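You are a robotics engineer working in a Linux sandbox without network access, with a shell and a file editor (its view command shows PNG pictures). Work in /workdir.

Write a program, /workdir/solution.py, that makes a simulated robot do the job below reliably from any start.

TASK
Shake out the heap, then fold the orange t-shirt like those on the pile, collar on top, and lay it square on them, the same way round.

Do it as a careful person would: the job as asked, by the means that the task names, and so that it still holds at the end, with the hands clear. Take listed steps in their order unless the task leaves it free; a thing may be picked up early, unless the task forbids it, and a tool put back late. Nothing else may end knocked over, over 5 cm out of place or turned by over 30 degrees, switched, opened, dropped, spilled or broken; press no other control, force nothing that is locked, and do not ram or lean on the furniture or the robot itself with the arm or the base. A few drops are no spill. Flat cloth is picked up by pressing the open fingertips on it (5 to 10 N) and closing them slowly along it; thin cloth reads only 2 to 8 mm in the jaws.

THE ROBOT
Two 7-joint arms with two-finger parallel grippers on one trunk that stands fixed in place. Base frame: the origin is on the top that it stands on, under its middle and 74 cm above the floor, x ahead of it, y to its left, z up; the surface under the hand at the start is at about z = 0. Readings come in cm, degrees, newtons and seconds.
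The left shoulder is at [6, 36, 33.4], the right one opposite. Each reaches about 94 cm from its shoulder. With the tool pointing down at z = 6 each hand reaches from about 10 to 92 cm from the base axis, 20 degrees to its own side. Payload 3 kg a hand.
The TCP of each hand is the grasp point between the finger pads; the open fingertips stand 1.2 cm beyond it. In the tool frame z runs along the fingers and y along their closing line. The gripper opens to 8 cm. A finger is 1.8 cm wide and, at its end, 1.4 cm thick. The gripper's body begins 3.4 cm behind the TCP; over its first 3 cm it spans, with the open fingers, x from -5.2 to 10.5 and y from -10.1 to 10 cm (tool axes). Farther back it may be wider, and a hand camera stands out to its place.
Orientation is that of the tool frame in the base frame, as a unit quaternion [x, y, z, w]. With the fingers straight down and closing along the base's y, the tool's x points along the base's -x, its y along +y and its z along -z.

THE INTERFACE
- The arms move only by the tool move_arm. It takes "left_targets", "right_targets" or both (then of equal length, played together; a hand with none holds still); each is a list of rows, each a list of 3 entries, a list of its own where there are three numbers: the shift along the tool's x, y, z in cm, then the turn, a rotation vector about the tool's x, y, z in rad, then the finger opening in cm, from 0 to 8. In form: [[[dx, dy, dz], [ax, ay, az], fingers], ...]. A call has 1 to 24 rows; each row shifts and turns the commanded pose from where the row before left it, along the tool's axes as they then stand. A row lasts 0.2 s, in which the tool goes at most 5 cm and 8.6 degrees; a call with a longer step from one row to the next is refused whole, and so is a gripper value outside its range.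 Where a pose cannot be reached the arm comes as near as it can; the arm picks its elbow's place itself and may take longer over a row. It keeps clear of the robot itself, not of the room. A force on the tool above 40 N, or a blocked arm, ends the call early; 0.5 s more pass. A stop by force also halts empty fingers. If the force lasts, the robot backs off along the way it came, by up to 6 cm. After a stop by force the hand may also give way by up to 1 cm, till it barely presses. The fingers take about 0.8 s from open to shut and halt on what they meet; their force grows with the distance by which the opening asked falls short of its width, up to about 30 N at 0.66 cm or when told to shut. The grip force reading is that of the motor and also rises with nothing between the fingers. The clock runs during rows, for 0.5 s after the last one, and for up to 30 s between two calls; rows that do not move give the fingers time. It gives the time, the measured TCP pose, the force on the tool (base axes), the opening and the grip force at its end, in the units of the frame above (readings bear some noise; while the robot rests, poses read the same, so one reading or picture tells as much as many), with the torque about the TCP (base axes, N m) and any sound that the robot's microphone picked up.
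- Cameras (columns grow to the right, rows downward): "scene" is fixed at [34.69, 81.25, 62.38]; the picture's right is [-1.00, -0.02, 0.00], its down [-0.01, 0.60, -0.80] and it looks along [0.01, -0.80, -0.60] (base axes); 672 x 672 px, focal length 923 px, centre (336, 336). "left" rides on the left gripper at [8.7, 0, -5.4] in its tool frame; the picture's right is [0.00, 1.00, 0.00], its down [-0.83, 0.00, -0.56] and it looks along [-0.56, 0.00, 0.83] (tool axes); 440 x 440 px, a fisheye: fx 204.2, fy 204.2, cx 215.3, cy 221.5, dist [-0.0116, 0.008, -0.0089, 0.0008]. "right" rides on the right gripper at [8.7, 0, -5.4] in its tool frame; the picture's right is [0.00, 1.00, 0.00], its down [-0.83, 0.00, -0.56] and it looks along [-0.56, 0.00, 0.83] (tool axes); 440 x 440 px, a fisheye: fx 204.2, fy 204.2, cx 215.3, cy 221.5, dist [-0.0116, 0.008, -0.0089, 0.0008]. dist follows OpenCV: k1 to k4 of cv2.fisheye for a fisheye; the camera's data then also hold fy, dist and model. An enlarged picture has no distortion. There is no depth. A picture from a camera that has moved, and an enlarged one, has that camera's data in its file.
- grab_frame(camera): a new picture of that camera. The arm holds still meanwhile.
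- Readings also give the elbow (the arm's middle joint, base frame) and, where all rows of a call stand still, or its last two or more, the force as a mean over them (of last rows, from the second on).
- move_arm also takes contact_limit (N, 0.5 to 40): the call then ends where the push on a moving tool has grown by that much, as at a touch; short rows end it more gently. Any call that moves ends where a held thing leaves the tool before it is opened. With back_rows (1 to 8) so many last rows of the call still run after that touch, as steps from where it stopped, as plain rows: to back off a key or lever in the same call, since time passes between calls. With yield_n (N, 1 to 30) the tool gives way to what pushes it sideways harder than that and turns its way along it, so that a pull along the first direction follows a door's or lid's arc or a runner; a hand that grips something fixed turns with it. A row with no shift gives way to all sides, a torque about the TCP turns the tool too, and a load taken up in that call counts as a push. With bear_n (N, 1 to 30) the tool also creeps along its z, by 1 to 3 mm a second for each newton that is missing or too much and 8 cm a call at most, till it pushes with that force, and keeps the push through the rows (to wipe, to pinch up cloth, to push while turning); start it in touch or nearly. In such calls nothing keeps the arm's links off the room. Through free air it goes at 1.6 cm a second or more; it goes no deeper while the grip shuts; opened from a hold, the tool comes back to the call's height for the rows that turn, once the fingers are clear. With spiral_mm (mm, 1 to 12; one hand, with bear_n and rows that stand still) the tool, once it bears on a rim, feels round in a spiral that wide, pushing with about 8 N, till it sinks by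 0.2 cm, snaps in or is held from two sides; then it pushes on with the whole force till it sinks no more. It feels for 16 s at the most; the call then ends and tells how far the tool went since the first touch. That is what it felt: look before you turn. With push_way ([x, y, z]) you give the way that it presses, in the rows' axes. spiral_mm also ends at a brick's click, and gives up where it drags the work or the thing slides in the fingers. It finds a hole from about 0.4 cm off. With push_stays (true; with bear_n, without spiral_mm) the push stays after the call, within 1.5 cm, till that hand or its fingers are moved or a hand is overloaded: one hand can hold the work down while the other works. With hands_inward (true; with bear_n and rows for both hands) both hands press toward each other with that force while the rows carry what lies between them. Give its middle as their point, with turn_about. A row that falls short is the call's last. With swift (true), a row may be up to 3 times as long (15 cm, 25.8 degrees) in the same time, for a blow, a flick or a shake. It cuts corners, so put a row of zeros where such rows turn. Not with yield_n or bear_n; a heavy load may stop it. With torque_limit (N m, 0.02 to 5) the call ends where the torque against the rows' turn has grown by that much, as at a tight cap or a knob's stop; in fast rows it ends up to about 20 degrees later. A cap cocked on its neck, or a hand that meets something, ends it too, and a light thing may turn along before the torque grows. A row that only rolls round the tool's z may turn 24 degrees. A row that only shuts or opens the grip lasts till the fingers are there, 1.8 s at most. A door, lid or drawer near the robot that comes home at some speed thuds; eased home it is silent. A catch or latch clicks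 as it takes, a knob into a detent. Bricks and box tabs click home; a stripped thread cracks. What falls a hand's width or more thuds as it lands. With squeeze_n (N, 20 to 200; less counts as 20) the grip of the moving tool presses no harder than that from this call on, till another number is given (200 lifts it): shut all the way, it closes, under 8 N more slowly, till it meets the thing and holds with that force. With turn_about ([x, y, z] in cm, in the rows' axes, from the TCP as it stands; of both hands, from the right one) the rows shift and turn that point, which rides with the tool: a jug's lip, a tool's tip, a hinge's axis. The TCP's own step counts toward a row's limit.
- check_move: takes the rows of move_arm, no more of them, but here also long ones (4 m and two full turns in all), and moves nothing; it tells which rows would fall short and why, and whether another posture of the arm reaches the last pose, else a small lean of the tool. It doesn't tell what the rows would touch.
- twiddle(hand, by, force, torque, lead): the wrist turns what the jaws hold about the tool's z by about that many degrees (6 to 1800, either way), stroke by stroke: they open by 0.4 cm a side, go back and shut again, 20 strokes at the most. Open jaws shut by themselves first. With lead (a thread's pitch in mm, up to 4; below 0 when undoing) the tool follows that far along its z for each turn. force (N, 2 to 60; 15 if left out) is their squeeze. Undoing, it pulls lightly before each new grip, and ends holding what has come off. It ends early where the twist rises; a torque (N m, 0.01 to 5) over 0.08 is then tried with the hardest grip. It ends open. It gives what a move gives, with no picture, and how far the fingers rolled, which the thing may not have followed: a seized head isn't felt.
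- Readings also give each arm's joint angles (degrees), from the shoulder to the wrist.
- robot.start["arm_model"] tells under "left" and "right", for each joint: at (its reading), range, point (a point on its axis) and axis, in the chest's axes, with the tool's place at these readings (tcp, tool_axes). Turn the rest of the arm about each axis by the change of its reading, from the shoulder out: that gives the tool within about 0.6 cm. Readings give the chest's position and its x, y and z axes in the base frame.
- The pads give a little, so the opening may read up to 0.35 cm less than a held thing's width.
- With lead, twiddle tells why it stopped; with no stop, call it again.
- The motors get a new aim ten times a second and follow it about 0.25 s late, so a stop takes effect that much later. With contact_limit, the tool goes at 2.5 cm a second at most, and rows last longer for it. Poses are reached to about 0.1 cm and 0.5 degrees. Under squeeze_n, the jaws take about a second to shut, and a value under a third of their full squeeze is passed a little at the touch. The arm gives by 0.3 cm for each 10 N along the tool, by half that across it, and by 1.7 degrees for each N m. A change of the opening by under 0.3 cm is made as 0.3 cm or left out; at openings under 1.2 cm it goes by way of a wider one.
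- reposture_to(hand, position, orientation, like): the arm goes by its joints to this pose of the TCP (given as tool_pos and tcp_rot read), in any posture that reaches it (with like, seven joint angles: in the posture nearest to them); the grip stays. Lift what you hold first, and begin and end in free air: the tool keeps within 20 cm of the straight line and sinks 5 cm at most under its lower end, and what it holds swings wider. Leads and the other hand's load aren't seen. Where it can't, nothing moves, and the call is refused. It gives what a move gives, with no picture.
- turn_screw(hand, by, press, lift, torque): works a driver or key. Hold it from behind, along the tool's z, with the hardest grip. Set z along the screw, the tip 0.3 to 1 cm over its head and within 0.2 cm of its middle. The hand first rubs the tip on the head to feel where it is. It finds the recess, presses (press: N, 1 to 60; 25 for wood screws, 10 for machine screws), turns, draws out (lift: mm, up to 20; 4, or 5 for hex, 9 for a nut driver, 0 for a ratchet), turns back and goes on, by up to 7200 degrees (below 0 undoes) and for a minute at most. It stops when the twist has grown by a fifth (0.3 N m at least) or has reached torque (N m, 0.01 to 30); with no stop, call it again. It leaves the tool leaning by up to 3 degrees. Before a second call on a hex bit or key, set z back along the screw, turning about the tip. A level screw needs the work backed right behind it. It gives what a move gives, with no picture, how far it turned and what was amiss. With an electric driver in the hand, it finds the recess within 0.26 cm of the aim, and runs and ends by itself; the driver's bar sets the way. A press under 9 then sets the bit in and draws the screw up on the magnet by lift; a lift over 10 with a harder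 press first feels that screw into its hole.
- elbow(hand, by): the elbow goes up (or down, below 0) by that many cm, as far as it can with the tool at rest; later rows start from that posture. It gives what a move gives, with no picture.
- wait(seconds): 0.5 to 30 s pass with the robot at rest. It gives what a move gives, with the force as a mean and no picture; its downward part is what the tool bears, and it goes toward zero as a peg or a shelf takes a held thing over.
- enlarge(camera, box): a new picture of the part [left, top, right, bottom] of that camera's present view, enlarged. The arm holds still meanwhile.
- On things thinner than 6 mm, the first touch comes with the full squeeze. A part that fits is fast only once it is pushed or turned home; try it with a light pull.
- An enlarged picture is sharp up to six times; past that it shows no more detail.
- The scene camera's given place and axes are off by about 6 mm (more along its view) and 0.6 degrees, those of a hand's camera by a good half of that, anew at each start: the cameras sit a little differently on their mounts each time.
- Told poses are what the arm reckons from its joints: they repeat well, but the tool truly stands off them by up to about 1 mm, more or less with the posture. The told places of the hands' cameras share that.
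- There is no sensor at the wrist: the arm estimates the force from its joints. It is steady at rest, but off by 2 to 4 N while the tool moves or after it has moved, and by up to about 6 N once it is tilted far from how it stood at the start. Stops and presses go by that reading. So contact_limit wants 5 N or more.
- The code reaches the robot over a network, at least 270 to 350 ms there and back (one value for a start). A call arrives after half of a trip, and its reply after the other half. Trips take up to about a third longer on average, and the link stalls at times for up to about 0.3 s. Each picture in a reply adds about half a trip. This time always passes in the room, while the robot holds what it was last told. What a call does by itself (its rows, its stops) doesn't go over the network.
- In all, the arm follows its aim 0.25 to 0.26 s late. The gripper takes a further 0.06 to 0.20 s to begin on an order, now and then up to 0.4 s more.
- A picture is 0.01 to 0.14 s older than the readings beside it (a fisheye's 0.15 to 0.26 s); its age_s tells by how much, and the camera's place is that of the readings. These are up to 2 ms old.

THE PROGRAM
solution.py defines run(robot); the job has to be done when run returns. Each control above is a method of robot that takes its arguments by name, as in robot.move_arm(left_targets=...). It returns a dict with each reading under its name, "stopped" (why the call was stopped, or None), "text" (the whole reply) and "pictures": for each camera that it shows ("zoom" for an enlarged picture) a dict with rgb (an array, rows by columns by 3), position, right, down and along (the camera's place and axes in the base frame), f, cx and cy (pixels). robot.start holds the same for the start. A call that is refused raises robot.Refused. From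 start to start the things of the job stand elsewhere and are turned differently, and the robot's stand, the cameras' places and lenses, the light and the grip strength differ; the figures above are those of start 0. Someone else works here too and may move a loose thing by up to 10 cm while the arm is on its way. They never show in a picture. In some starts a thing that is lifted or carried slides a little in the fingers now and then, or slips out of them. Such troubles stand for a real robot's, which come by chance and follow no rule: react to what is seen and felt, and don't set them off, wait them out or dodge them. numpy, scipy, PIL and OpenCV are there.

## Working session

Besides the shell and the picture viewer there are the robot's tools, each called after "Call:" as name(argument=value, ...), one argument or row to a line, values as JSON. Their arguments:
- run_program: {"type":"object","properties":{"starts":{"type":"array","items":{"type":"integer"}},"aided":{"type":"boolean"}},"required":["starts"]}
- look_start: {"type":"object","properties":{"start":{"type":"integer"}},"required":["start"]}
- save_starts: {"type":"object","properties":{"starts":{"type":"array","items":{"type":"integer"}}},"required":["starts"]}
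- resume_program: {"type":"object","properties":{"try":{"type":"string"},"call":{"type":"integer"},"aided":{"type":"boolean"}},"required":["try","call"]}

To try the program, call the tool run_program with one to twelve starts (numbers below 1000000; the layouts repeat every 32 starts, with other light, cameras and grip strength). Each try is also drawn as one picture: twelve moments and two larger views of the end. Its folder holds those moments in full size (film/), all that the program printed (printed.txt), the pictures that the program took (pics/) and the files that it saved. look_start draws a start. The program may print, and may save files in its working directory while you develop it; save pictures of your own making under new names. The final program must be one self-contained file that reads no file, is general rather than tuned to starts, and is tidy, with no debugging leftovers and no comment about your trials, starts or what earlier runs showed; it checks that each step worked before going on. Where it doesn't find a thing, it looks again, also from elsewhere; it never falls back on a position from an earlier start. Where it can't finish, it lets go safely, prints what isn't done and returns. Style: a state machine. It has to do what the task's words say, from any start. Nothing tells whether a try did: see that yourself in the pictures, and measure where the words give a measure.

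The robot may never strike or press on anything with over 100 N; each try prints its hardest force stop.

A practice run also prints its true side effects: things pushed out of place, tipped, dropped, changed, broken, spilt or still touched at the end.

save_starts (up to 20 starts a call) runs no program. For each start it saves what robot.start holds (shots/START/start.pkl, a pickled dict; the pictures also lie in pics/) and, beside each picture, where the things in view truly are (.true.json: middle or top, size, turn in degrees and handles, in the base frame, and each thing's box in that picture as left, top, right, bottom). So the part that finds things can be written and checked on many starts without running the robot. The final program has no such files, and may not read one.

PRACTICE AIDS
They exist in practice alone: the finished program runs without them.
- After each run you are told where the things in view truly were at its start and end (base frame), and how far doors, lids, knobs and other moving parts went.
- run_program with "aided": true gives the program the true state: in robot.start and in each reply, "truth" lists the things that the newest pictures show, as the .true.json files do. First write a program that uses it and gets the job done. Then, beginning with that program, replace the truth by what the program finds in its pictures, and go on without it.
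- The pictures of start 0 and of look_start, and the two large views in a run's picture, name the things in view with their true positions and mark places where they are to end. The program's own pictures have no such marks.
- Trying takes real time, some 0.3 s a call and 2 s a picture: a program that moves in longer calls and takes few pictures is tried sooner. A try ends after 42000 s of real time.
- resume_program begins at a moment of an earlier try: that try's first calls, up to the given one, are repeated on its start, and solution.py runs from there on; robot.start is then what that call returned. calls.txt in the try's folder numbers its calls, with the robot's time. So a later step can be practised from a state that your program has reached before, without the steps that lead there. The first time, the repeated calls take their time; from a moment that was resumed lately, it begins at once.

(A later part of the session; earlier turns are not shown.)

```bash
cd /workdir; cat src/a_base.py; cat src/c_motion.py
```

```text
"""Shake out the orange t-shirt, fold it, and lay it on the pile of folded shirts.

Lengths are in cm, angles in degrees, places in the robot's base frame.
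"""
from contextlib import suppress
from dataclasses import dataclass, field, replace
from functools import reduce
from itertools import permutations, product, takewhile

import cv2
import numpy as np
from scipy import ndimage
from scipy.spatial.distance import cdist
from scipy.spatial.transform import Rotation

HANDS = ("left", "right")
SIDE = {"left": 1, "right": -1}
OTHER = {"left": "right", "right": "left"}

# The shirt lying flat: distances from its middle line, and down from the collar's points.
SHIRT_LENGTH = 43.0
SHIRT_HALF_WIDTH = 15.6
SLEEVE_SPAN = 48.0
CUFF_DOWN, CUFF_ASIDE = 13.5, 22.2
ARMPIT_DOWN = 21.0
SUN_DOWN = 13.3         # the yellow sun of the print on its front

PILE_HEIGHT = 4.2
POT_HEIGHT = 10.0
RAILING_HEIGHT = 33.0


class Trouble(Exception):
    """A step did not work out; the shirt has to be looked at again."""


def vec(*values):
    return np.array(values, float)


def unit(v):
    return np.asarray(v, float) / (np.linalg.norm(v, axis=-1, keepdims=True) + 1e-9)


def square_to(way, v):
    """The part of v that is at right angles to this unit vector."""
    return v - way * np.sum(v * way, -1, keepdims=True)


def heading(angle):
    return vec(np.cos(np.radians(angle)), np.sin(np.radians(angle)))


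def bearing(v):
    return float(np.degrees(np.arctan2(v[1], v[0])))


def left_of(v):
    return vec(-v[1], v[0])


def leftward(v):
    """This direction or its opposite, whichever points to the robot's left."""
    return v if v[1] >= 0 else -v


def wrapped(angle, period=360.0):
    return (angle + period / 2) % period - period / 2


def at(xy, z):
    return vec(xy[0], xy[1], z)


# ---------------------------------------------------------------- moving

UPPER_ARM, FOREARM = 32.7, 39.3
FOREARM_KINK = 12.0     # between the forearm's own axis and the line from elbow to wrist
WRIST_BEHIND_TCP = 20.7
WRIST_OFFSET = 8.8
# The gripper, its camera and the wrist as balls in the tool frame: x, y, z, radius. The first four lie on its axis.
HAND_BALLS = np.array(
    [(0, 0, 0, -2), (0, 0, -6.9, 3.3), (0, 0, -14, 5.2), (0, 0, -WRIST_BEHIND_TCP, 5.5), (0, 0, -25, 5)]
    + [(0, y, -6.9, 3.3) for y in (-7, -3.5, 3.5, 7)]
    + [(0, y, z, 1.2) for y in (-9.1, 9.1) for z in (-4.7, -9.2)]
    + [(8.5, 0, -5.6, 2.2), (9.7, 0, -4.8, 1.3), (5, 0, -8, 1.8), (-3.1, 0, -5.6, 2.2), (5, 0, -13.5, 4)], float)
# The forearm as balls: share of the way from its end to the elbow, offset toward the other arm, radius.
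FOREARM_BALLS = np.array([(1, 0, 7), (0.65, 0, 6), (0.33, 5, 5), (0, 8, 5.2), (0, 0, 6)])
BALL_RADII = np.r_[HAND_BALLS[:, 3], FOREARM_BALLS[:, 2]]
# How far apart the balls of the two arms have to stay. The robot itself keeps each forearm's end off the other hand.
BALLS_APART = BALL_RADII[:, None] + BALL_RADII + 1.0
BALLS_APART[-1, :4] = BALLS_APART[:4, -1] = 17.0
# The ways the wrist may lean away from upright, in degrees toward x and toward y.
LEANS = np.array([(a, b) for a in range(-55, 56, 5) for b in range(-55, 56, 5) if np.hypot(a, b) <= 56], float)
LEAN_CHANGE_COSTS = (cdist(LEANS, LEANS) / 9) ** 2
IMPOSSIBLE = 1000.0


def tilt(lean):
    return Rotation.from_rotvec(np.asarray(lean) @ [[0, 1, 0], [-1, 0, 0]], degrees=True).as_matrix()


def upright(yaw):
    """Tool axes for fingers pointing down; at yaw 0 they close along y, the camera toward the robot."""
    c, s = heading(yaw)
    return np.array([[-c, -s, 0], [-s, c, 0], [0, 0, -1]])


def attitude(yaw, lean):
    return tilt(lean) @ upright(yaw)


TILTS = tilt(LEANS)


def lean_allowance(axes, gap):
    """The shift that lets leaning jaws start as high as upright ones, and press their way down to the same place."""
    drop = float(np.abs(axes[2]) @ [0.9, gap / 2 + 1.4, 1.2]) - 1.2
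    up = -axes[:, 2]
    return at(up[:2] * (1.2 + (0.55 + drop) / up[2]), drop)


@dataclass
class Aim:
    """Where a hand is to be. It leans as asked if there is room.

    With exact, it is about to pinch: its fingertips are to meet the cloth where those of upright jaws would.
    """
    place: np.ndarray
    yaw: float
    gap: float
    lean: tuple = (0.0, 0.0)
    exact: bool = False

    def to(self, place, **changes):
        return replace(self, place=np.asarray(place, float), **{"exact": False, **changes})

    def part_way(self, goal, share):
        return replace(goal, place=self.place + share * (goal.place - self.place),
                       yaw=self.yaw + share * (goal.yaw - self.yaw),
                       gap=self.gap + share * (goal.gap - self.gap),
                       exact=goal.exact and (self.exact or share == 1))


@dataclass
class Room:
    """What the hands have to keep clear of. Until they are seen, the bounds lie close."""
    shoulders: dict
    wall: float = 48.0
    left: float = 52.0
    right: float = -58.0
    pile: Box = None
    pots: list = field(default_factory=list)

    def clearance(self, points):
        x, y, z = np.moveaxis(points, -1, 0)
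        gaps = [z - 0.4, self.wall - x, y - self.right, np.maximum(self.left - y, z - RAILING_HEIGHT),
                np.hypot(x, y) - 5.5]
        gaps += [np.maximum(np.hypot(x - s[0], y - s[1]), z - s[2]) - 10.0 for s in self.shoulders.values()]
        gaps += [np.maximum(np.hypot(x - p[0], y - p[1]) - 6.5, z - POT_HEIGHT) for p in self.pots]
        if self.pile:
            beyond = np.abs(self.pile.local(points)) - vec(self.pile.length, self.pile.width) / 2
            gaps.append(np.maximum(np.maximum(beyond[..., 0], beyond[..., 1]) - 1.0, z - PILE_HEIGHT))
        return reduce(np.minimum, gaps)

    def arm(self, hand, place, axes):
        """For one or many attitudes of a hand, with the elbow up: the centres of the arm's balls,
        how far the arm is stretched, and how far the wrist is bent down."""
        shoulder, fingers = self.shoulders[hand], axes[..., 2]
        wrist = place - WRIST_BEHIND_TCP * fingers
        offset = homeward = unit(square_to(fingers, shoulder - wrist))
        for _ in range(2):
            end = wrist + WRIST_OFFSET * offset
            stretch = np.linalg.norm(end - shoulder, axis=-1, keepdims=True)
            out = (end - shoulder) / stretch
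            up = unit(square_to(out, vec(0, 0, 1)))
            dip = np.arccos(np.clip((FOREARM ** 2 + stretch ** 2 - UPPER_ARM ** 2) / (2 * FOREARM * stretch), -1, 1))
            to_elbow, along = (np.sin(a) * up - np.cos(a) * out for a in (dip, dip + np.radians(FOREARM_KINK)))
            slant = square_to(fingers, along)
            bend = np.sum(slant * homeward, -1, keepdims=True)
            offset = unit(slant + (np.abs(bend) - bend + 0.1) * homeward)
        ways = np.stack([FOREARM * to_elbow, SIDE[hand] * np.cross(offset, fingers)], -2)
        balls = np.concatenate([place + HAND_BALLS[:, :3] @ np.swapaxes(axes, -1, -2),
                                (wrist + WRIST_OFFSET * offset)[..., None, :] + FOREARM_BALLS[:, :2] @ ways], -2)
        return balls, stretch[..., 0], np.degrees(np.arctan2(bend[..., 0], -np.sum(along * fingers, -1)))

    def strain(self, hand, step, other_axes=None):
        """For each lean of a hand, how bad it is at this step: too close to things, or near the arm's limits.

        While the other hand's axes are not settled, this one only goes half the way to make room for it.
        """
        aim, other, settled = step[hand], step[OTHER[hand]], other_axes is not None
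        axes = TILTS @ upright(aim.yaw)
        balls, stretch, bend = self.arm(hand, aim.place, axes)
        other_balls = self.arm(OTHER[hand], other.place, other_axes if settled else attitude(other.yaw, other.lean))[0]
        apart = cdist(balls.reshape(-1, 3), other_balls).reshape(len(LEANS), *BALLS_APART.shape)
        apart = (apart - BALLS_APART).min((1, 2))
        room = np.minimum((self.clearance(balls) - BALL_RADII).min(1), apart if settled else np.inf)
        out = (aim.place - WRIST_BEHIND_TCP * axes[..., 2] - self.shoulders[hand])[:, :2]
        twist = SIDE[hand] * (aim.yaw - np.degrees(np.arctan2(out[:, 1], out[:, 0])))
        slope = np.degrees(np.abs(np.arcsin(axes[:, 2, 1]) - np.arcsin(attitude(aim.yaw, aim.lean)[2, 1])))

        def over(value, limit, scale):
            return (np.maximum(value - limit, 0) / scale) ** 2

        cost = ((np.linalg.norm(LEANS - aim.lean, axis=1) / 20) ** 2 + over(-room, -1.6, 0.4)
                + over(-stretch, -28, 2.0) + over(stretch, 66.5, 0.8)
                + over(-np.linalg.norm(out, axis=1), -24, 2.5) + over(-bend, -28, 10.0)
                + over(np.abs(twist + 45), 140, 6.0) + aim.exact * over(slope, 0, 3.0) + over(-apart, -1.6, 6.0))
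        return cost + IMPOSSIBLE * ((room < 0.3) | (stretch < 22.5) | (stretch > 70.3) | (np.abs(twist + 45) > 162))

    def effort(self, steps):
        """How hard these steps would be, the hands leaning as suits them best."""
        totals = []
        for step in steps:
            axes, costs = {}, {}
            for hand in ("left", "right", "left"):
                cost = self.strain(hand, step, axes.get(OTHER[hand]))
                costs[hand], axes[hand] = cost.min(), attitude(step[hand].yaw, LEANS[cost.argmin()])
            totals.append(sum(costs.values()))
            if totals[-1] >= IMPOSSIBLE:
                break
        return max(totals) + 0.3 * np.mean(totals)


def smoothest_leans(costs, first_lean):
    """The run of leans with the least cost and change, and the worst cost on the way."""
    total = costs[0] + (np.linalg.norm(LEANS - first_lean, axis=1) / 9) ** 2
    came_from = []
    for cost in costs[1:]:
        options = LEAN_CHANGE_COSTS + total
        came_from.append(options.argmin(1))
        total = options[np.arange(len(LEANS)), came_from[-1]] + cost
    chosen = [total.argmin()]
    for back in reversed(came_from):
        chosen.insert(0, back[chosen[0]])
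    return LEANS[chosen], max(cost[k] for cost, k in zip(costs, chosen))


class Arms:
    """Moves both hands along steps given in the base frame, and takes their pictures."""

    def __init__(self, robot):
        self.robot = robot
        self.readings = start = robot.start
        chest, chest_axes = np.array(start["chest position"]), np.array(start["chest axes"])
        self.room = Room({h: chest + np.array(start["arm_model"][h]["point"][1]) @ chest_axes for h in HANDS})
        self.aims = {h: Aim(self.place(h), 0.0, 8.0) for h in HANDS}
        self.adopt_readings()
        self.mounts = {h: self.in_tool_frame(h, start["pictures"][h]) for h in HANDS}

    def place(self, hand):
        return np.array(self.readings[f"{hand}_tool_pos"])

    def axes(self, hand):
        return Rotation.from_quat(self.readings[f"{hand}_tcp_rot"]).as_matrix()

    def gap(self, hand):
        return self.readings[f"{hand}_finger_gap"]

    def lean(self, hand):
        up = -self.axes(hand)[:, 2]
        return unit(up[:2]) * np.degrees(np.arccos(np.clip(up[2], -1, 1)))

    def adopt_readings(self):
        """Takes the measured poses as the present aims."""
        for hand, aim in self.aims.items():
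            turn = attitude(aim.yaw, self.lean(hand)).T @ self.axes(hand)
            self.aims[hand] = aim.to(self.place(hand), yaw=aim.yaw - bearing(turn[:, 0]))

    def in_tool_frame(self, hand, picture):
        mount = {key: value for key, value in picture.items() if key != "rgb"}
        mount["position"] = self.axes(hand).T @ (picture["position"] - self.place(hand))
        mount.update({key: self.axes(hand).T @ picture[key] for key in ("right", "down", "along")})
        return mount

    def camera(self, hand):
        camera = dict(self.mounts[hand])
        camera.update({key: self.axes(hand) @ camera[key] for key in ("position", "right", "down", "along")})
        camera["position"] = camera["position"] + self.place(hand)
        return camera

    def picture(self, hand, places=None):
        """The hand camera's whole picture, or an enlargement that holds these places."""
        if places is not None:
            u, v = project(self.camera(hand), places)
            half = max(np.ptp(u), np.ptp(v)) / 2 + 4
            column, row = (u.min() + u.max()) / 2, (v.min() + v.max()) / 2
            box = np.round([column - half, row - half, column + half, row + half]).astype(int)
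            if box.min() >= 0 and box.max() <= 440 and half < 150:
                return self.robot.enlarge(camera=hand, box=box.tolist())["pictures"]["zoom"]
        return self.robot.grab_frame(camera=hand)["pictures"][hand]

    def track(self, steps, speed):
        """Cuts the steps into rows. A step may give a number of rows under "rows"."""
        last, rows = dict(self.aims), []
        for step in steps:
            goal = {hand: step.get(hand, last[hand]) for hand in HANDS}
            need = max(max(np.linalg.norm(goal[h].place - last[h].place) / speed,
                           abs(goal[h].yaw - last[h].yaw) / max(2 * speed, 12)) for h in HANDS)
            count = max(step.get("rows", 1), int(np.ceil(need - 1e-6)))
            rows += [{h: last[h].part_way(goal[h], (k + 1) / count) for h in HANDS} for k in range(count)]
            last = goal
        return rows

    def leans_for(self, hand, rows, other_axes):
        """One hand's tool axes for each row, and the worst cost on the way."""
        costs = [self.room.strain(hand, row, other_axes and other_axes[k]) for k, row in enumerate(rows)]
        # A hand that starts in a tight spot must still be able to leave it.
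        for row, cost in zip(rows, costs):
            if cost.min() < IMPOSSIBLE or np.linalg.norm(row[hand].place - self.place(hand)) > 6:
                break
            cost -= IMPOSSIBLE
        leans, worst = smoothest_leans(costs, self.lean(hand))
        return [attitude(row[hand].yaw, lean) for row, lean in zip(rows, leans)], worst

    def plan(self, rows, hands):
        """Tool axes for each row of the moving hands, so that they keep clear of the room and each other."""
        for order in permutations(hands):
            axes, worst = {h: [self.axes(h)] * len(rows) for h in HANDS if h not in hands}, {}
            for hand in order + order[:-1]:
                axes[hand], worst[hand] = self.leans_for(hand, rows, axes.get(OTHER[hand]))
            if max(worst.values()) < IMPOSSIBLE:
                return axes
        raise Trouble(f"the {max(worst, key=worst.get)} hand has no room for its next move")

    def move(self, steps, speed=4.6, keep_lean=False, **options):
        """Goes through the steps, each a dict of hand to Aim; speed is in cm a row."""
        hands = [hand for hand in HANDS if any(hand in step for step in steps)]
        rows = self.track(steps, speed)
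        axes = {h: [self.axes(h)] * len(rows) for h in hands} if keep_lean else self.plan(rows, hands)
        poses = {h: [(self.place(h), self.axes(h), None)] for h in hands}
        longest_turn = np.radians(25.0 if "swift" in options else 8.4)
        for k, row in enumerate(rows):
            row.update({h: row[h].to(row[h].place + lean_allowance(axes[h][k], row[h].gap))
                        for h in hands if row[h].exact})
            turns = {h: Rotation.from_matrix(poses[h][-1][1].T @ axes[h][k]).as_rotvec() for h in hands}
            parts = max(1, int(np.ceil(max(np.linalg.norm(turn) for turn in turns.values()) / longest_turn)))
            for hand in hands:
                place, start_axes, _ = poses[hand][-1]
                poses[hand] += [(place + share * (row[hand].place - place),
                                 start_axes @ Rotation.from_rotvec(share * turns[hand]).as_matrix(), row[hand].gap)
                                for share in np.arange(1, parts + 1) / parts]
        self.aims.update({hand: rows[-1][hand] for hand in hands})
        self.send(poses, options)
        short = max(np.linalg.norm(self.place(h) - self.aims[h].place) for h in hands)
        if "bear_n" in options or short > 1.5:
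            self.adopt_readings()
        if short > 2.5 and "bear_n" not in options:
            raise Trouble("a hand did not get to its place")

    def send(self, poses, options):
        count = len(next(iter(poses.values()))) - 1
        for part in np.array_split(np.arange(count), -(-count // 24)):
            targets = {f"{hand}_targets": [
                [(run[k][1].T @ (run[k + 1][0] - run[k][0])).tolist(),
                 Rotation.from_matrix(run[k][1].T @ run[k + 1][1]).as_rotvec().tolist(), float(run[k + 1][2])]
                for k in part] for hand, run in poses.items()}
            try:
                self.readings = self.robot.move_arm(**targets, **options)
                reason = self.readings["stopped"]
            except self.robot.Refused as refusal:
                reason = str(refusal)
            if reason:
                self.adopt_readings()
                raise Trouble(reason)

    def upper_arm_roll(self, hand):
        return abs(self.readings[f"{hand}_joint angles"][2])

    def raise_elbows(self):
        """Brings an arm that has wandered into a twisted posture back, its elbow up."""
        for hand in HANDS:
            shoulder = self.room.shoulders[hand]
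            axis = unit(self.room.arm(hand, self.place(hand), self.axes(hand))[0][-1] - shoulder)
            spoke = square_to(axis, np.array(self.readings[f"{hand}_elbow"]) - shoulder)
            sunk = np.linalg.norm(spoke) * np.sqrt(1 - axis[2] ** 2) - spoke[2]
            joints, roll = np.array(self.readings[f"{hand}_joint angles"]), self.upper_arm_roll(hand)
            elbow_swing = UPPER_ARM * abs(heading(joints[1])[1]) * (1 - heading(roll / 2)[0])
            with suppress(self.robot.Refused):
                if roll > 25 and elbow_swing < 4 and self.place(hand)[2] > 30:
                    joints[[0, 1, 2, 4]] = -SIDE[hand] * bearing(axis), joints[1] * np.sign(90 - roll), 0, 0
                    self.readings = self.robot.reposture_to(hand=hand, position=self.place(hand).tolist(),
                                                            orientation=self.readings[f"{hand}_tcp_rot"],
                                                            like=joints.tolist())
                elif sunk > 1.3:
                    self.readings = self.robot.elbow(hand=hand, by=float(sunk))

    def pinch(self, grips, drift=None, force=7.0):
        """Comes down open on the cloth, presses, and closes along it. Gives the thickness in each pair of jaws.

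        drift shifts a hand while it closes, so that one finger moves less than the other.
        """
        self.move([{**{h: grip.to(grip.place + [0, 0, height], exact=height < 2) for h, grip in grips.items()},
                    "rows": rows} for height, rows in ((4.5, 1), (1.4, 1), (0, 2))])
        pressed = {h: self.aims[h] for h in grips}
        closing = [{h: replace(aim, gap=0.0) for h, aim in pressed.items()}]
        if drift:
            closing = [{**{h: aim.to(aim.place + at(share * drift[h], rise), gap=aim.gap * (1 - share))
                           for h, aim in pressed.items()}, "rows": rows}
                       for share, rise, rows in ((0.7, 0, 4), (1, 0.5, 2))]
        try:
            self.move([{**pressed, "rows": 7}, *closing], keep_lean=True, bear_n=force)
        except Trouble:
            if max(self.gap(hand) for hand in grips) > 1.3:
                raise
        return {hand: self.gap(hand) for hand in grips}
```

```bash
cd /workdir; sed -n 1,310p src/d_task.py
```

```text
# ---------------------------------------------------------------- the job

PRESS_HEIGHT = 2.3
EDGE_BITE = 1.0         # how far inside an edge the open jaws are centred
EDGE_DRIFT = 1.6        # their shift while closing, which keeps the finger on the cloth still
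HEM_MARGIN = 1.7        # how far above the hem the shirt's sides are taken to spread it
PILE_RIM = 0.7          # the lower shirts stand out of the top one by this much
TIME_FOR_FRESH_STARTS = 650.0
TIME_LIMIT = 1000.0
RELAY_HIDDEN = False


def closing_along(way):
    """The yaw at which the fingers close along this direction."""
    return bearing(way) - 90


def turns_of(yaws):
    """Every way round that the hands can be turned with their fingers closing along the same lines."""
    choices = [[wrapped(yaw, 180) + half_turn for half_turn in (-180, 0, 180)] for yaw in yaws.values()]
    return [dict(zip(yaws, choice)) for choice in product(*choices)]


def pair(x, y, z, span, yaws):
    """A step with the closed hands side by side, span apart."""
    return {h: Aim(vec(x, y + SIDE[h] * span / 2, z), yaws[h], 0.0) for h in HANDS}


def arc(starts, ends, count, rise=0.75):
    """Steps that swing held cloth over a fold line, from the start aims to the end aims."""
    steps = []
    for angle in np.pi * np.arange(1, count + 1) / count:
        step = {}
        for hand, end in ends.items():
            chord = end.place - starts[hand].place
            place = starts[hand].place + chord * (1 - np.cos(angle)) / 2
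            step[hand] = end.to(place + [0, 0, rise * np.linalg.norm(chord) / 2 * np.sin(angle)])
        steps.append(step)
    return steps


class Job:
    """The state machine: each state is a method that returns the next state's name.

    Every state that handles the shirt is followed by one that looks at the outcome and chooses the next.
    """
    LOOKING_STATES = ("survey", "inspect", "inspect_sides", "inspect_packet", "check")

    def __init__(self, robot):
        self.arms = Arms(robot)
        self.room = self.arms.room
        self.table_colours = {hand: PlanView(robot.start["pictures"][hand], 0, (22, 48, -10, 50)).table_colour
                              for hand in HANDS}
        self.start_picture = robot.start["pictures"]["right"]
        self.shirt_near = vec(38, 28)
        self.shirt = self.ends = self.hem = self.spread = self.packet = self.handle = self.side = None
        self.history = []       # the steps carried out since the shirt was last hung up by one corner
        self.trail = []         # the way that the hands have come with the cloth
        self.last_look = "survey"
        self.troubles = 0
        self.left_to_do = "the shirt is not shaken out, folded or laid on the pile"

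    # ------------------------------------------------------------ looking

    def view(self, hand, picture, height, box=None):
        box = box or (2, self.room.wall - 0.5, self.room.right + 0.5, self.room.left - 0.5)
        return PlanView(picture, height, box, self.table_colours[hand])

    def lookout(self, over):
        return Aim(vec(np.clip(over[0] + 4, 34, self.room.wall - 13), over[1], 38), 0.0, 8.0, (10.0, 0.0))

    def out_of_the_way(self, hand, ys):
        """Where a hand waits while the other one works at these distances to the left."""
        y = SIDE[hand] * max(np.max(SIDE[hand] * np.asarray(ys)) + 29, 20)
        return self.lookout((32, np.clip(y, self.room.right + 14, self.room.left - 4)))

    def go_look(self, hand, over):
        """Takes one camera over a place, and the other hand out of its way."""
        y = np.clip(over[1], self.room.right + 16, self.room.left - 14)
        goal = {hand: self.lookout((over[0], y)), OTHER[hand]: self.out_of_the_way(OTHER[hand], y)}
        if any(np.linalg.norm(goal[h].place - self.arms.place(h)) > 3 or abs(self.arms.aims[h].yaw) > 5
               for h in HANDS):
            self.travel(goal)

    def travel(self, goal):
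        """Moves empty hands through the air; when their ways cross, one after the other."""
        self.arms.raise_elbows()
        here = self.arms.aims
        clear = {h: here[h].to(at(here[h].place, max(here[h].place[2], 13))) for h in HANDS}
        over = {h: aim.to(at(aim.place, max(aim.place[2], 13))) for h, aim in goal.items()}
        routes = [[clear, over]]
        routes += [[clear, {first: over[first]}, over] for first in HANDS]
        routes += [[clear, {first: over[first].to(over[first].place + [0, 14 * SIDE[first], 8])},
                    {OTHER[first]: over[OTHER[first]]}, over] for first in HANDS]
        least = self.room.effort([clear, over])
        efforts = []
        for route in routes:
            efforts.append(self.room.effort(self.arms.track(route, 8.0)[1:]))
            if efforts[-1] < least + 6:
                break
        self.arms.move(routes[int(np.argmin(efforts))])
        self.arms.raise_elbows()

    def orange_things(self, hand, picture, height):
        view = self.view(hand, picture, height)
        shapes = view.blobs(view.orange() | view.yellow(), 60)
        return [shape for shape in shapes
                if shape.area > 220 or all(np.linalg.norm(shape.centre - pot) > 9 for pot in self.room.pots)]

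    def find_shirt(self, height=0.6):
        """The shirt's outline, seen from straight above."""
        places = [self.shirt_near, vec(36, 30), vec(36, 0), vec(36, -32), vec(56, 10)]
        centred = False
        while places:
            over = places.pop(0)
            hand = "left" if over[1] > -12 else "right"
            self.go_look(hand, over)
            shapes = self.orange_things(hand, self.arms.picture(hand), height)
            if not shapes:
                continue
            self.shirt_near = shapes[0].centre
            if not centred and np.linalg.norm(self.lookout(self.shirt_near).place - self.arms.place(hand)) > 7:
                places.insert(0, self.shirt_near)
                centred = True
                continue
            rim = shapes[0].outline[::8]
            rim = rim + 2.5 * (rim - self.shirt_near) / np.linalg.norm(rim - self.shirt_near, axis=1)[:, None]
            picture = self.arms.picture(hand, np.c_[rim, np.full(len(rim), height)])
            self.shirt = (self.orange_things(hand, picture, height) or shapes)[0]
            return self.shirt
        raise Trouble("the orange shirt is nowhere to be seen")

    def find_pile(self):
        """Measures the pile and notes the pots beside it."""
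        known = [self.room.pile.centre] if self.room.pile else []
        for over in known + [vec(34, -32), vec(50, -40), vec(30, -15), vec(36, 20)]:
            hand = "right" if over[1] < 10 else "left"
            self.go_look(hand, over)
            picture = self.arms.picture(hand)
            pile = find_pile(self.view(hand, picture, PILE_HEIGHT - 0.2))
            if pile:
                self.room.pile = pile
                tops = self.view(hand, picture, POT_HEIGHT - 2)
                self.room.pots = [shape.centre for shape in tops.blobs(tops.orange(), 50)
                                  if shape.area < 220 and shape.centre[1] < pile.centre[1]]
                return pile
        raise Trouble("the pile is nowhere to be seen")

    def pile_edge(self, near=0.0, far=200.0):
        """How far to the left the pile reaches between these distances from the robot."""
        pile = self.room.pile
        side = np.array([pile.place(a * pile.length, b * pile.width)
                         for a in np.linspace(-0.52, 0.52, 15) for b in np.linspace(-0.5, 0.56, 9)])
        return max(side[(side[:, 0] > near) & (side[:, 0] < far), 1], default=-60.0)

    def off_the_pile(self, place, way):
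        """The first place along this way where open fingers have room beside the pile, unless it lies on it."""
        pile = self.room.pile
        places = [place + step * way for step in range(5)]
        return next((p for p in places if pile.covers(p) or pile.excess(p) > 4), places[-1])

    def fold_line(self, side, down):
        """How far from the middle a side is folded. The lower half is a little narrower, to stay hidden."""
        narrowing = np.interp(down, [CUFF_DOWN, SHIRT_LENGTH], [0, 0.5]) + 0.3 * (side == "right")
        return (self.room.pile.width + PILE_RIM) / 2 - narrowing

    def lowest_grip(self, margin):
        """How far down the shirt its sides are taken: above a turned-back hem, and this far from the wall."""
        length = self.spread.length
        return min(length - max(2.5, (SHIRT_LENGTH - length) / 2), self.room.wall - margin - self.spread.top[0])

    def edge(self, side, ideal, first, last):
        """Of the points between first and last that lie about farthest out on a side, the one nearest to ideal.

        All are distances down from the collar; the point comes as its distances down and out.
        """
        outline = self.shirt.outline
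        down, aside = self.spread.local(outline)
        aside = np.where((down > first) & (down < last), SIDE[side] * aside, -100)
        by_the_pile = np.array([self.room.pile.excess(point) < 3.5 for point in outline])
        index = np.argmin(np.abs(down - ideal) - 0.5 * aside + 100 * (aside < aside.max() - 3) + 20 * by_the_pile)
        return down[index], aside[index]

    def cuff(self, side, down=CUFF_DOWN):
        return self.edge(side, down, 0, ARMPIT_DOWN)

    def overhangs(self, side, cuff_down=CUFF_DOWN):
        """Where to take the sleeve's part and the hem's part of a side, if they lie well beyond the fold line."""
        lowest = self.lowest_grip(5.0)
        points = [self.cuff(side, cuff_down), self.edge(side, lowest, ARMPIT_DOWN + 3, lowest + 0.3)]
        return [(down, aside) for down, aside in points if aside > self.fold_line(side, down) + 2.0]

    # ------------------------------------------------------------ handling

    def with_idle_hand(self, plan):
        """A plan (a list of steps) completed by a waiting place for the hand that it doesn't use."""
        idle = {OTHER[h]: self.out_of_the_way(OTHER[h], [step[h].place[1] for step in plan])
                for h in plan[0] if OTHER[h] not in plan[0]}
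        return [{**step, **idle} for step in plan]

    def easiest(self, plans, drawbacks=None):
        """The plan that strains the arms least; after trouble, the runners-up get their turn."""
        efforts = np.array([self.room.effort(self.with_idle_hand(plan)) for plan in plans])
        if not plans or efforts.min() >= IMPOSSIBLE:
            raise Trouble("the hands have no room to take the shirt there")
        efforts += [sum(abs(aim.yaw) for aim in plan[0].values()) / 200 for plan in plans]
        efforts += drawbacks or 0
        good = [index for index in np.argsort(efforts) if efforts[index] < efforts.min() + 10 + 20 * self.troubles]
        return plans[good[self.troubles % len(good)]]

    def take(self, plan, **options):
        """Pinches the cloth at a plan's first step, and makes sure that every hand has some."""
        for hand in plan[0]:
            if self.arms.upper_arm_roll(hand) > 70:
                # There the upper arm stands upright, and can roll back without a swing of the elbow.
                self.go_look(hand, (32, -7 * SIDE[hand]))
        self.travel(self.with_idle_hand(plan)[0])
        gaps = self.arms.pinch(plan[0], **options)
        if min(gaps.values()) < 0.08:
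            raise Trouble("a pinch came up empty")
        self.trail = [{h: self.arms.aims[h].to(self.arms.place(h) + [0, 0, 1]) for h in plan[0]}]

    def carry(self, steps, slack=1.5, **options):
        """Moves with the cloth held, to within slack of the last step, and makes sure that it is still held."""
        hands = list(self.trail[0])
        self.trail += [{h: step[h] for h in hands} for step in steps]
        try:
            self.arms.move(steps, **options)
        except Trouble:
            if any(np.linalg.norm(self.arms.place(h) - steps[-1][h].place) > slack for h in hands):
                raise
        if any(self.arms.gap(hand) < 0.05 for hand in hands):
            raise Trouble("the cloth slipped out of the fingers")

    def let_go(self, hands, opening=3.0):
        """Opens the hands, draws the fingers out of the cloth, and lifts them."""
        arms, self.trail = self.arms, []
        arms.move([{**{h: arms.aims[h].to(arms.place(h) - back * arms.axes(h)[:, 2] + [0, 0, up], gap=opening)
                       for h in hands}, "rows": rows}
                   for back, up, rows in ((0.2, 0, 3), (0.6, 0, 2), (3, 0, 1), (3, 6, 2))], keep_lean=True)

    def shake(self):
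        held = {hand: self.arms.aims[hand] for hand in self.trail[0]}
        jerks = [{h: aim.to(aim.place - [0, 0, dip]) for h, aim in held.items()} for dip in (9, 9, 0, 0) * 2]
        self.arms.move(jerks, speed=12.0, keep_lean=True, swift=True)

    def start_afresh(self, handle):
        """Has the shirt hung up again by the corner near this place."""
        self.handle = handle
        self.left_to_do = "the shirt is not folded or laid on the pile"
        return "hang"

    # ------------------------------------------------------------ states: shaking out

    def survey(self):
        """Finds the walls, the table's edge and the pile."""
        self.arms.move([{h: aim.to(at(aim.place, 38)) for h, aim in self.arms.aims.items()}], keep_lean=True)
        x, y, _ = self.start_picture["position"]
        self.room.wall = table_end(self.view("right", self.start_picture, 0, (x - 5, 110, y - 15, y + 15)),
                                   0, 1) or self.room.wall
        self.go_look("right", (32, -30))
        left, right = (self.arms.picture(hand) for hand in HANDS)
        self.room.wall = table_end(self.view("right", right, 0, (25, 110, -22, 8)), 0, 1) or self.room.wall
        self.room.left = table_end(self.view("left", left, 0, (16, 45, 20, 100)), 1, 1) or self.room.left
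        self.room.right = -100.0
        beyond_pile = self.find_pile().corners()[:, 1].min() - 3
        self.room.right = table_end(self.view("right", right, 0, (14, 45, -100, beyond_pile)), 1, -1) or -60.0
        shapes = self.orange_things("left", left, 3.0)
        if shapes:
            self.shirt_near = shapes[0].centre
        return "inspect"

    def inspect(self):
        """Looks how the shirt lies, and chooses what brings it nearer to lying open."""
        shirt = self.find_shirt()
        if not self.history:
            return "hang"
        self.hem = next((hem for hem in find_hems(shirt) if hem.error < 5.0), None)
        if self.hem:
            return "turn_over"
        self.ends = far_ends(shirt) if self.history[-1] == "hang" else next_ends(shirt)
        if np.linalg.norm(self.ends[0] - self.ends[1]) > 30 and self.history.count("shake_open") < 4:
            return "shake_open"
        return self.start_afresh(far_ends(shirt)[0])

    def hang(self):
        """Lifts the shirt by one corner, shakes it, and draws it out along the table."""
        x, end = min(38.0, self.room.wall - 19), max(-18.0, self.pile_edge(20, 48) + 7)
        corners = flaps(self.shirt)
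        if self.handle is not None:
            corners.sort(key=lambda flap: np.linalg.norm(flap[0] - self.handle))
        plans, drawbacks = [], []
        for rank, (corner, along, inward) in enumerate(corners[:3]):
            grip = corner + 2.3 * along + 1.3 * inward
            height = PRESS_HEIGHT + 1.0 * bool(self.history) + PILE_HEIGHT * self.room.pile.covers(grip)
            above = np.maximum(grip + 8 * unit(self.shirt.centre - corner), [32, -100])
            turn = wrapped(90 - bearing(self.shirt.centre - corner))
            for hand, share in product(HANDS, (1, 0)):
                for yaws in turns_of({hand: closing_along(along)}):
                    first, last = yaws[hand], yaws[hand] + share * turn
                    plans.append([{hand: Aim(at(grip, height), first, 3.0, tuple(-15 * inward), exact=True)},
                                  {hand: Aim(at(grip, 22), first, 0.0)}, {hand: Aim(at(above, 55), last, 0.0)},
                                  {hand: Aim(vec(x, end + 36, 57), last, 0.0)}, {hand: Aim(vec(x, end, 3), last, 0.0)}])
                    drawbacks.append(30 * rank + 6 * (1 - share))
        plan = self.easiest(plans, drawbacks)
        hanging, drawn_out = plan[-2:]
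        self.take(plan)
        self.history, self.handle = [], None
        self.carry(plan[1:-1])
```

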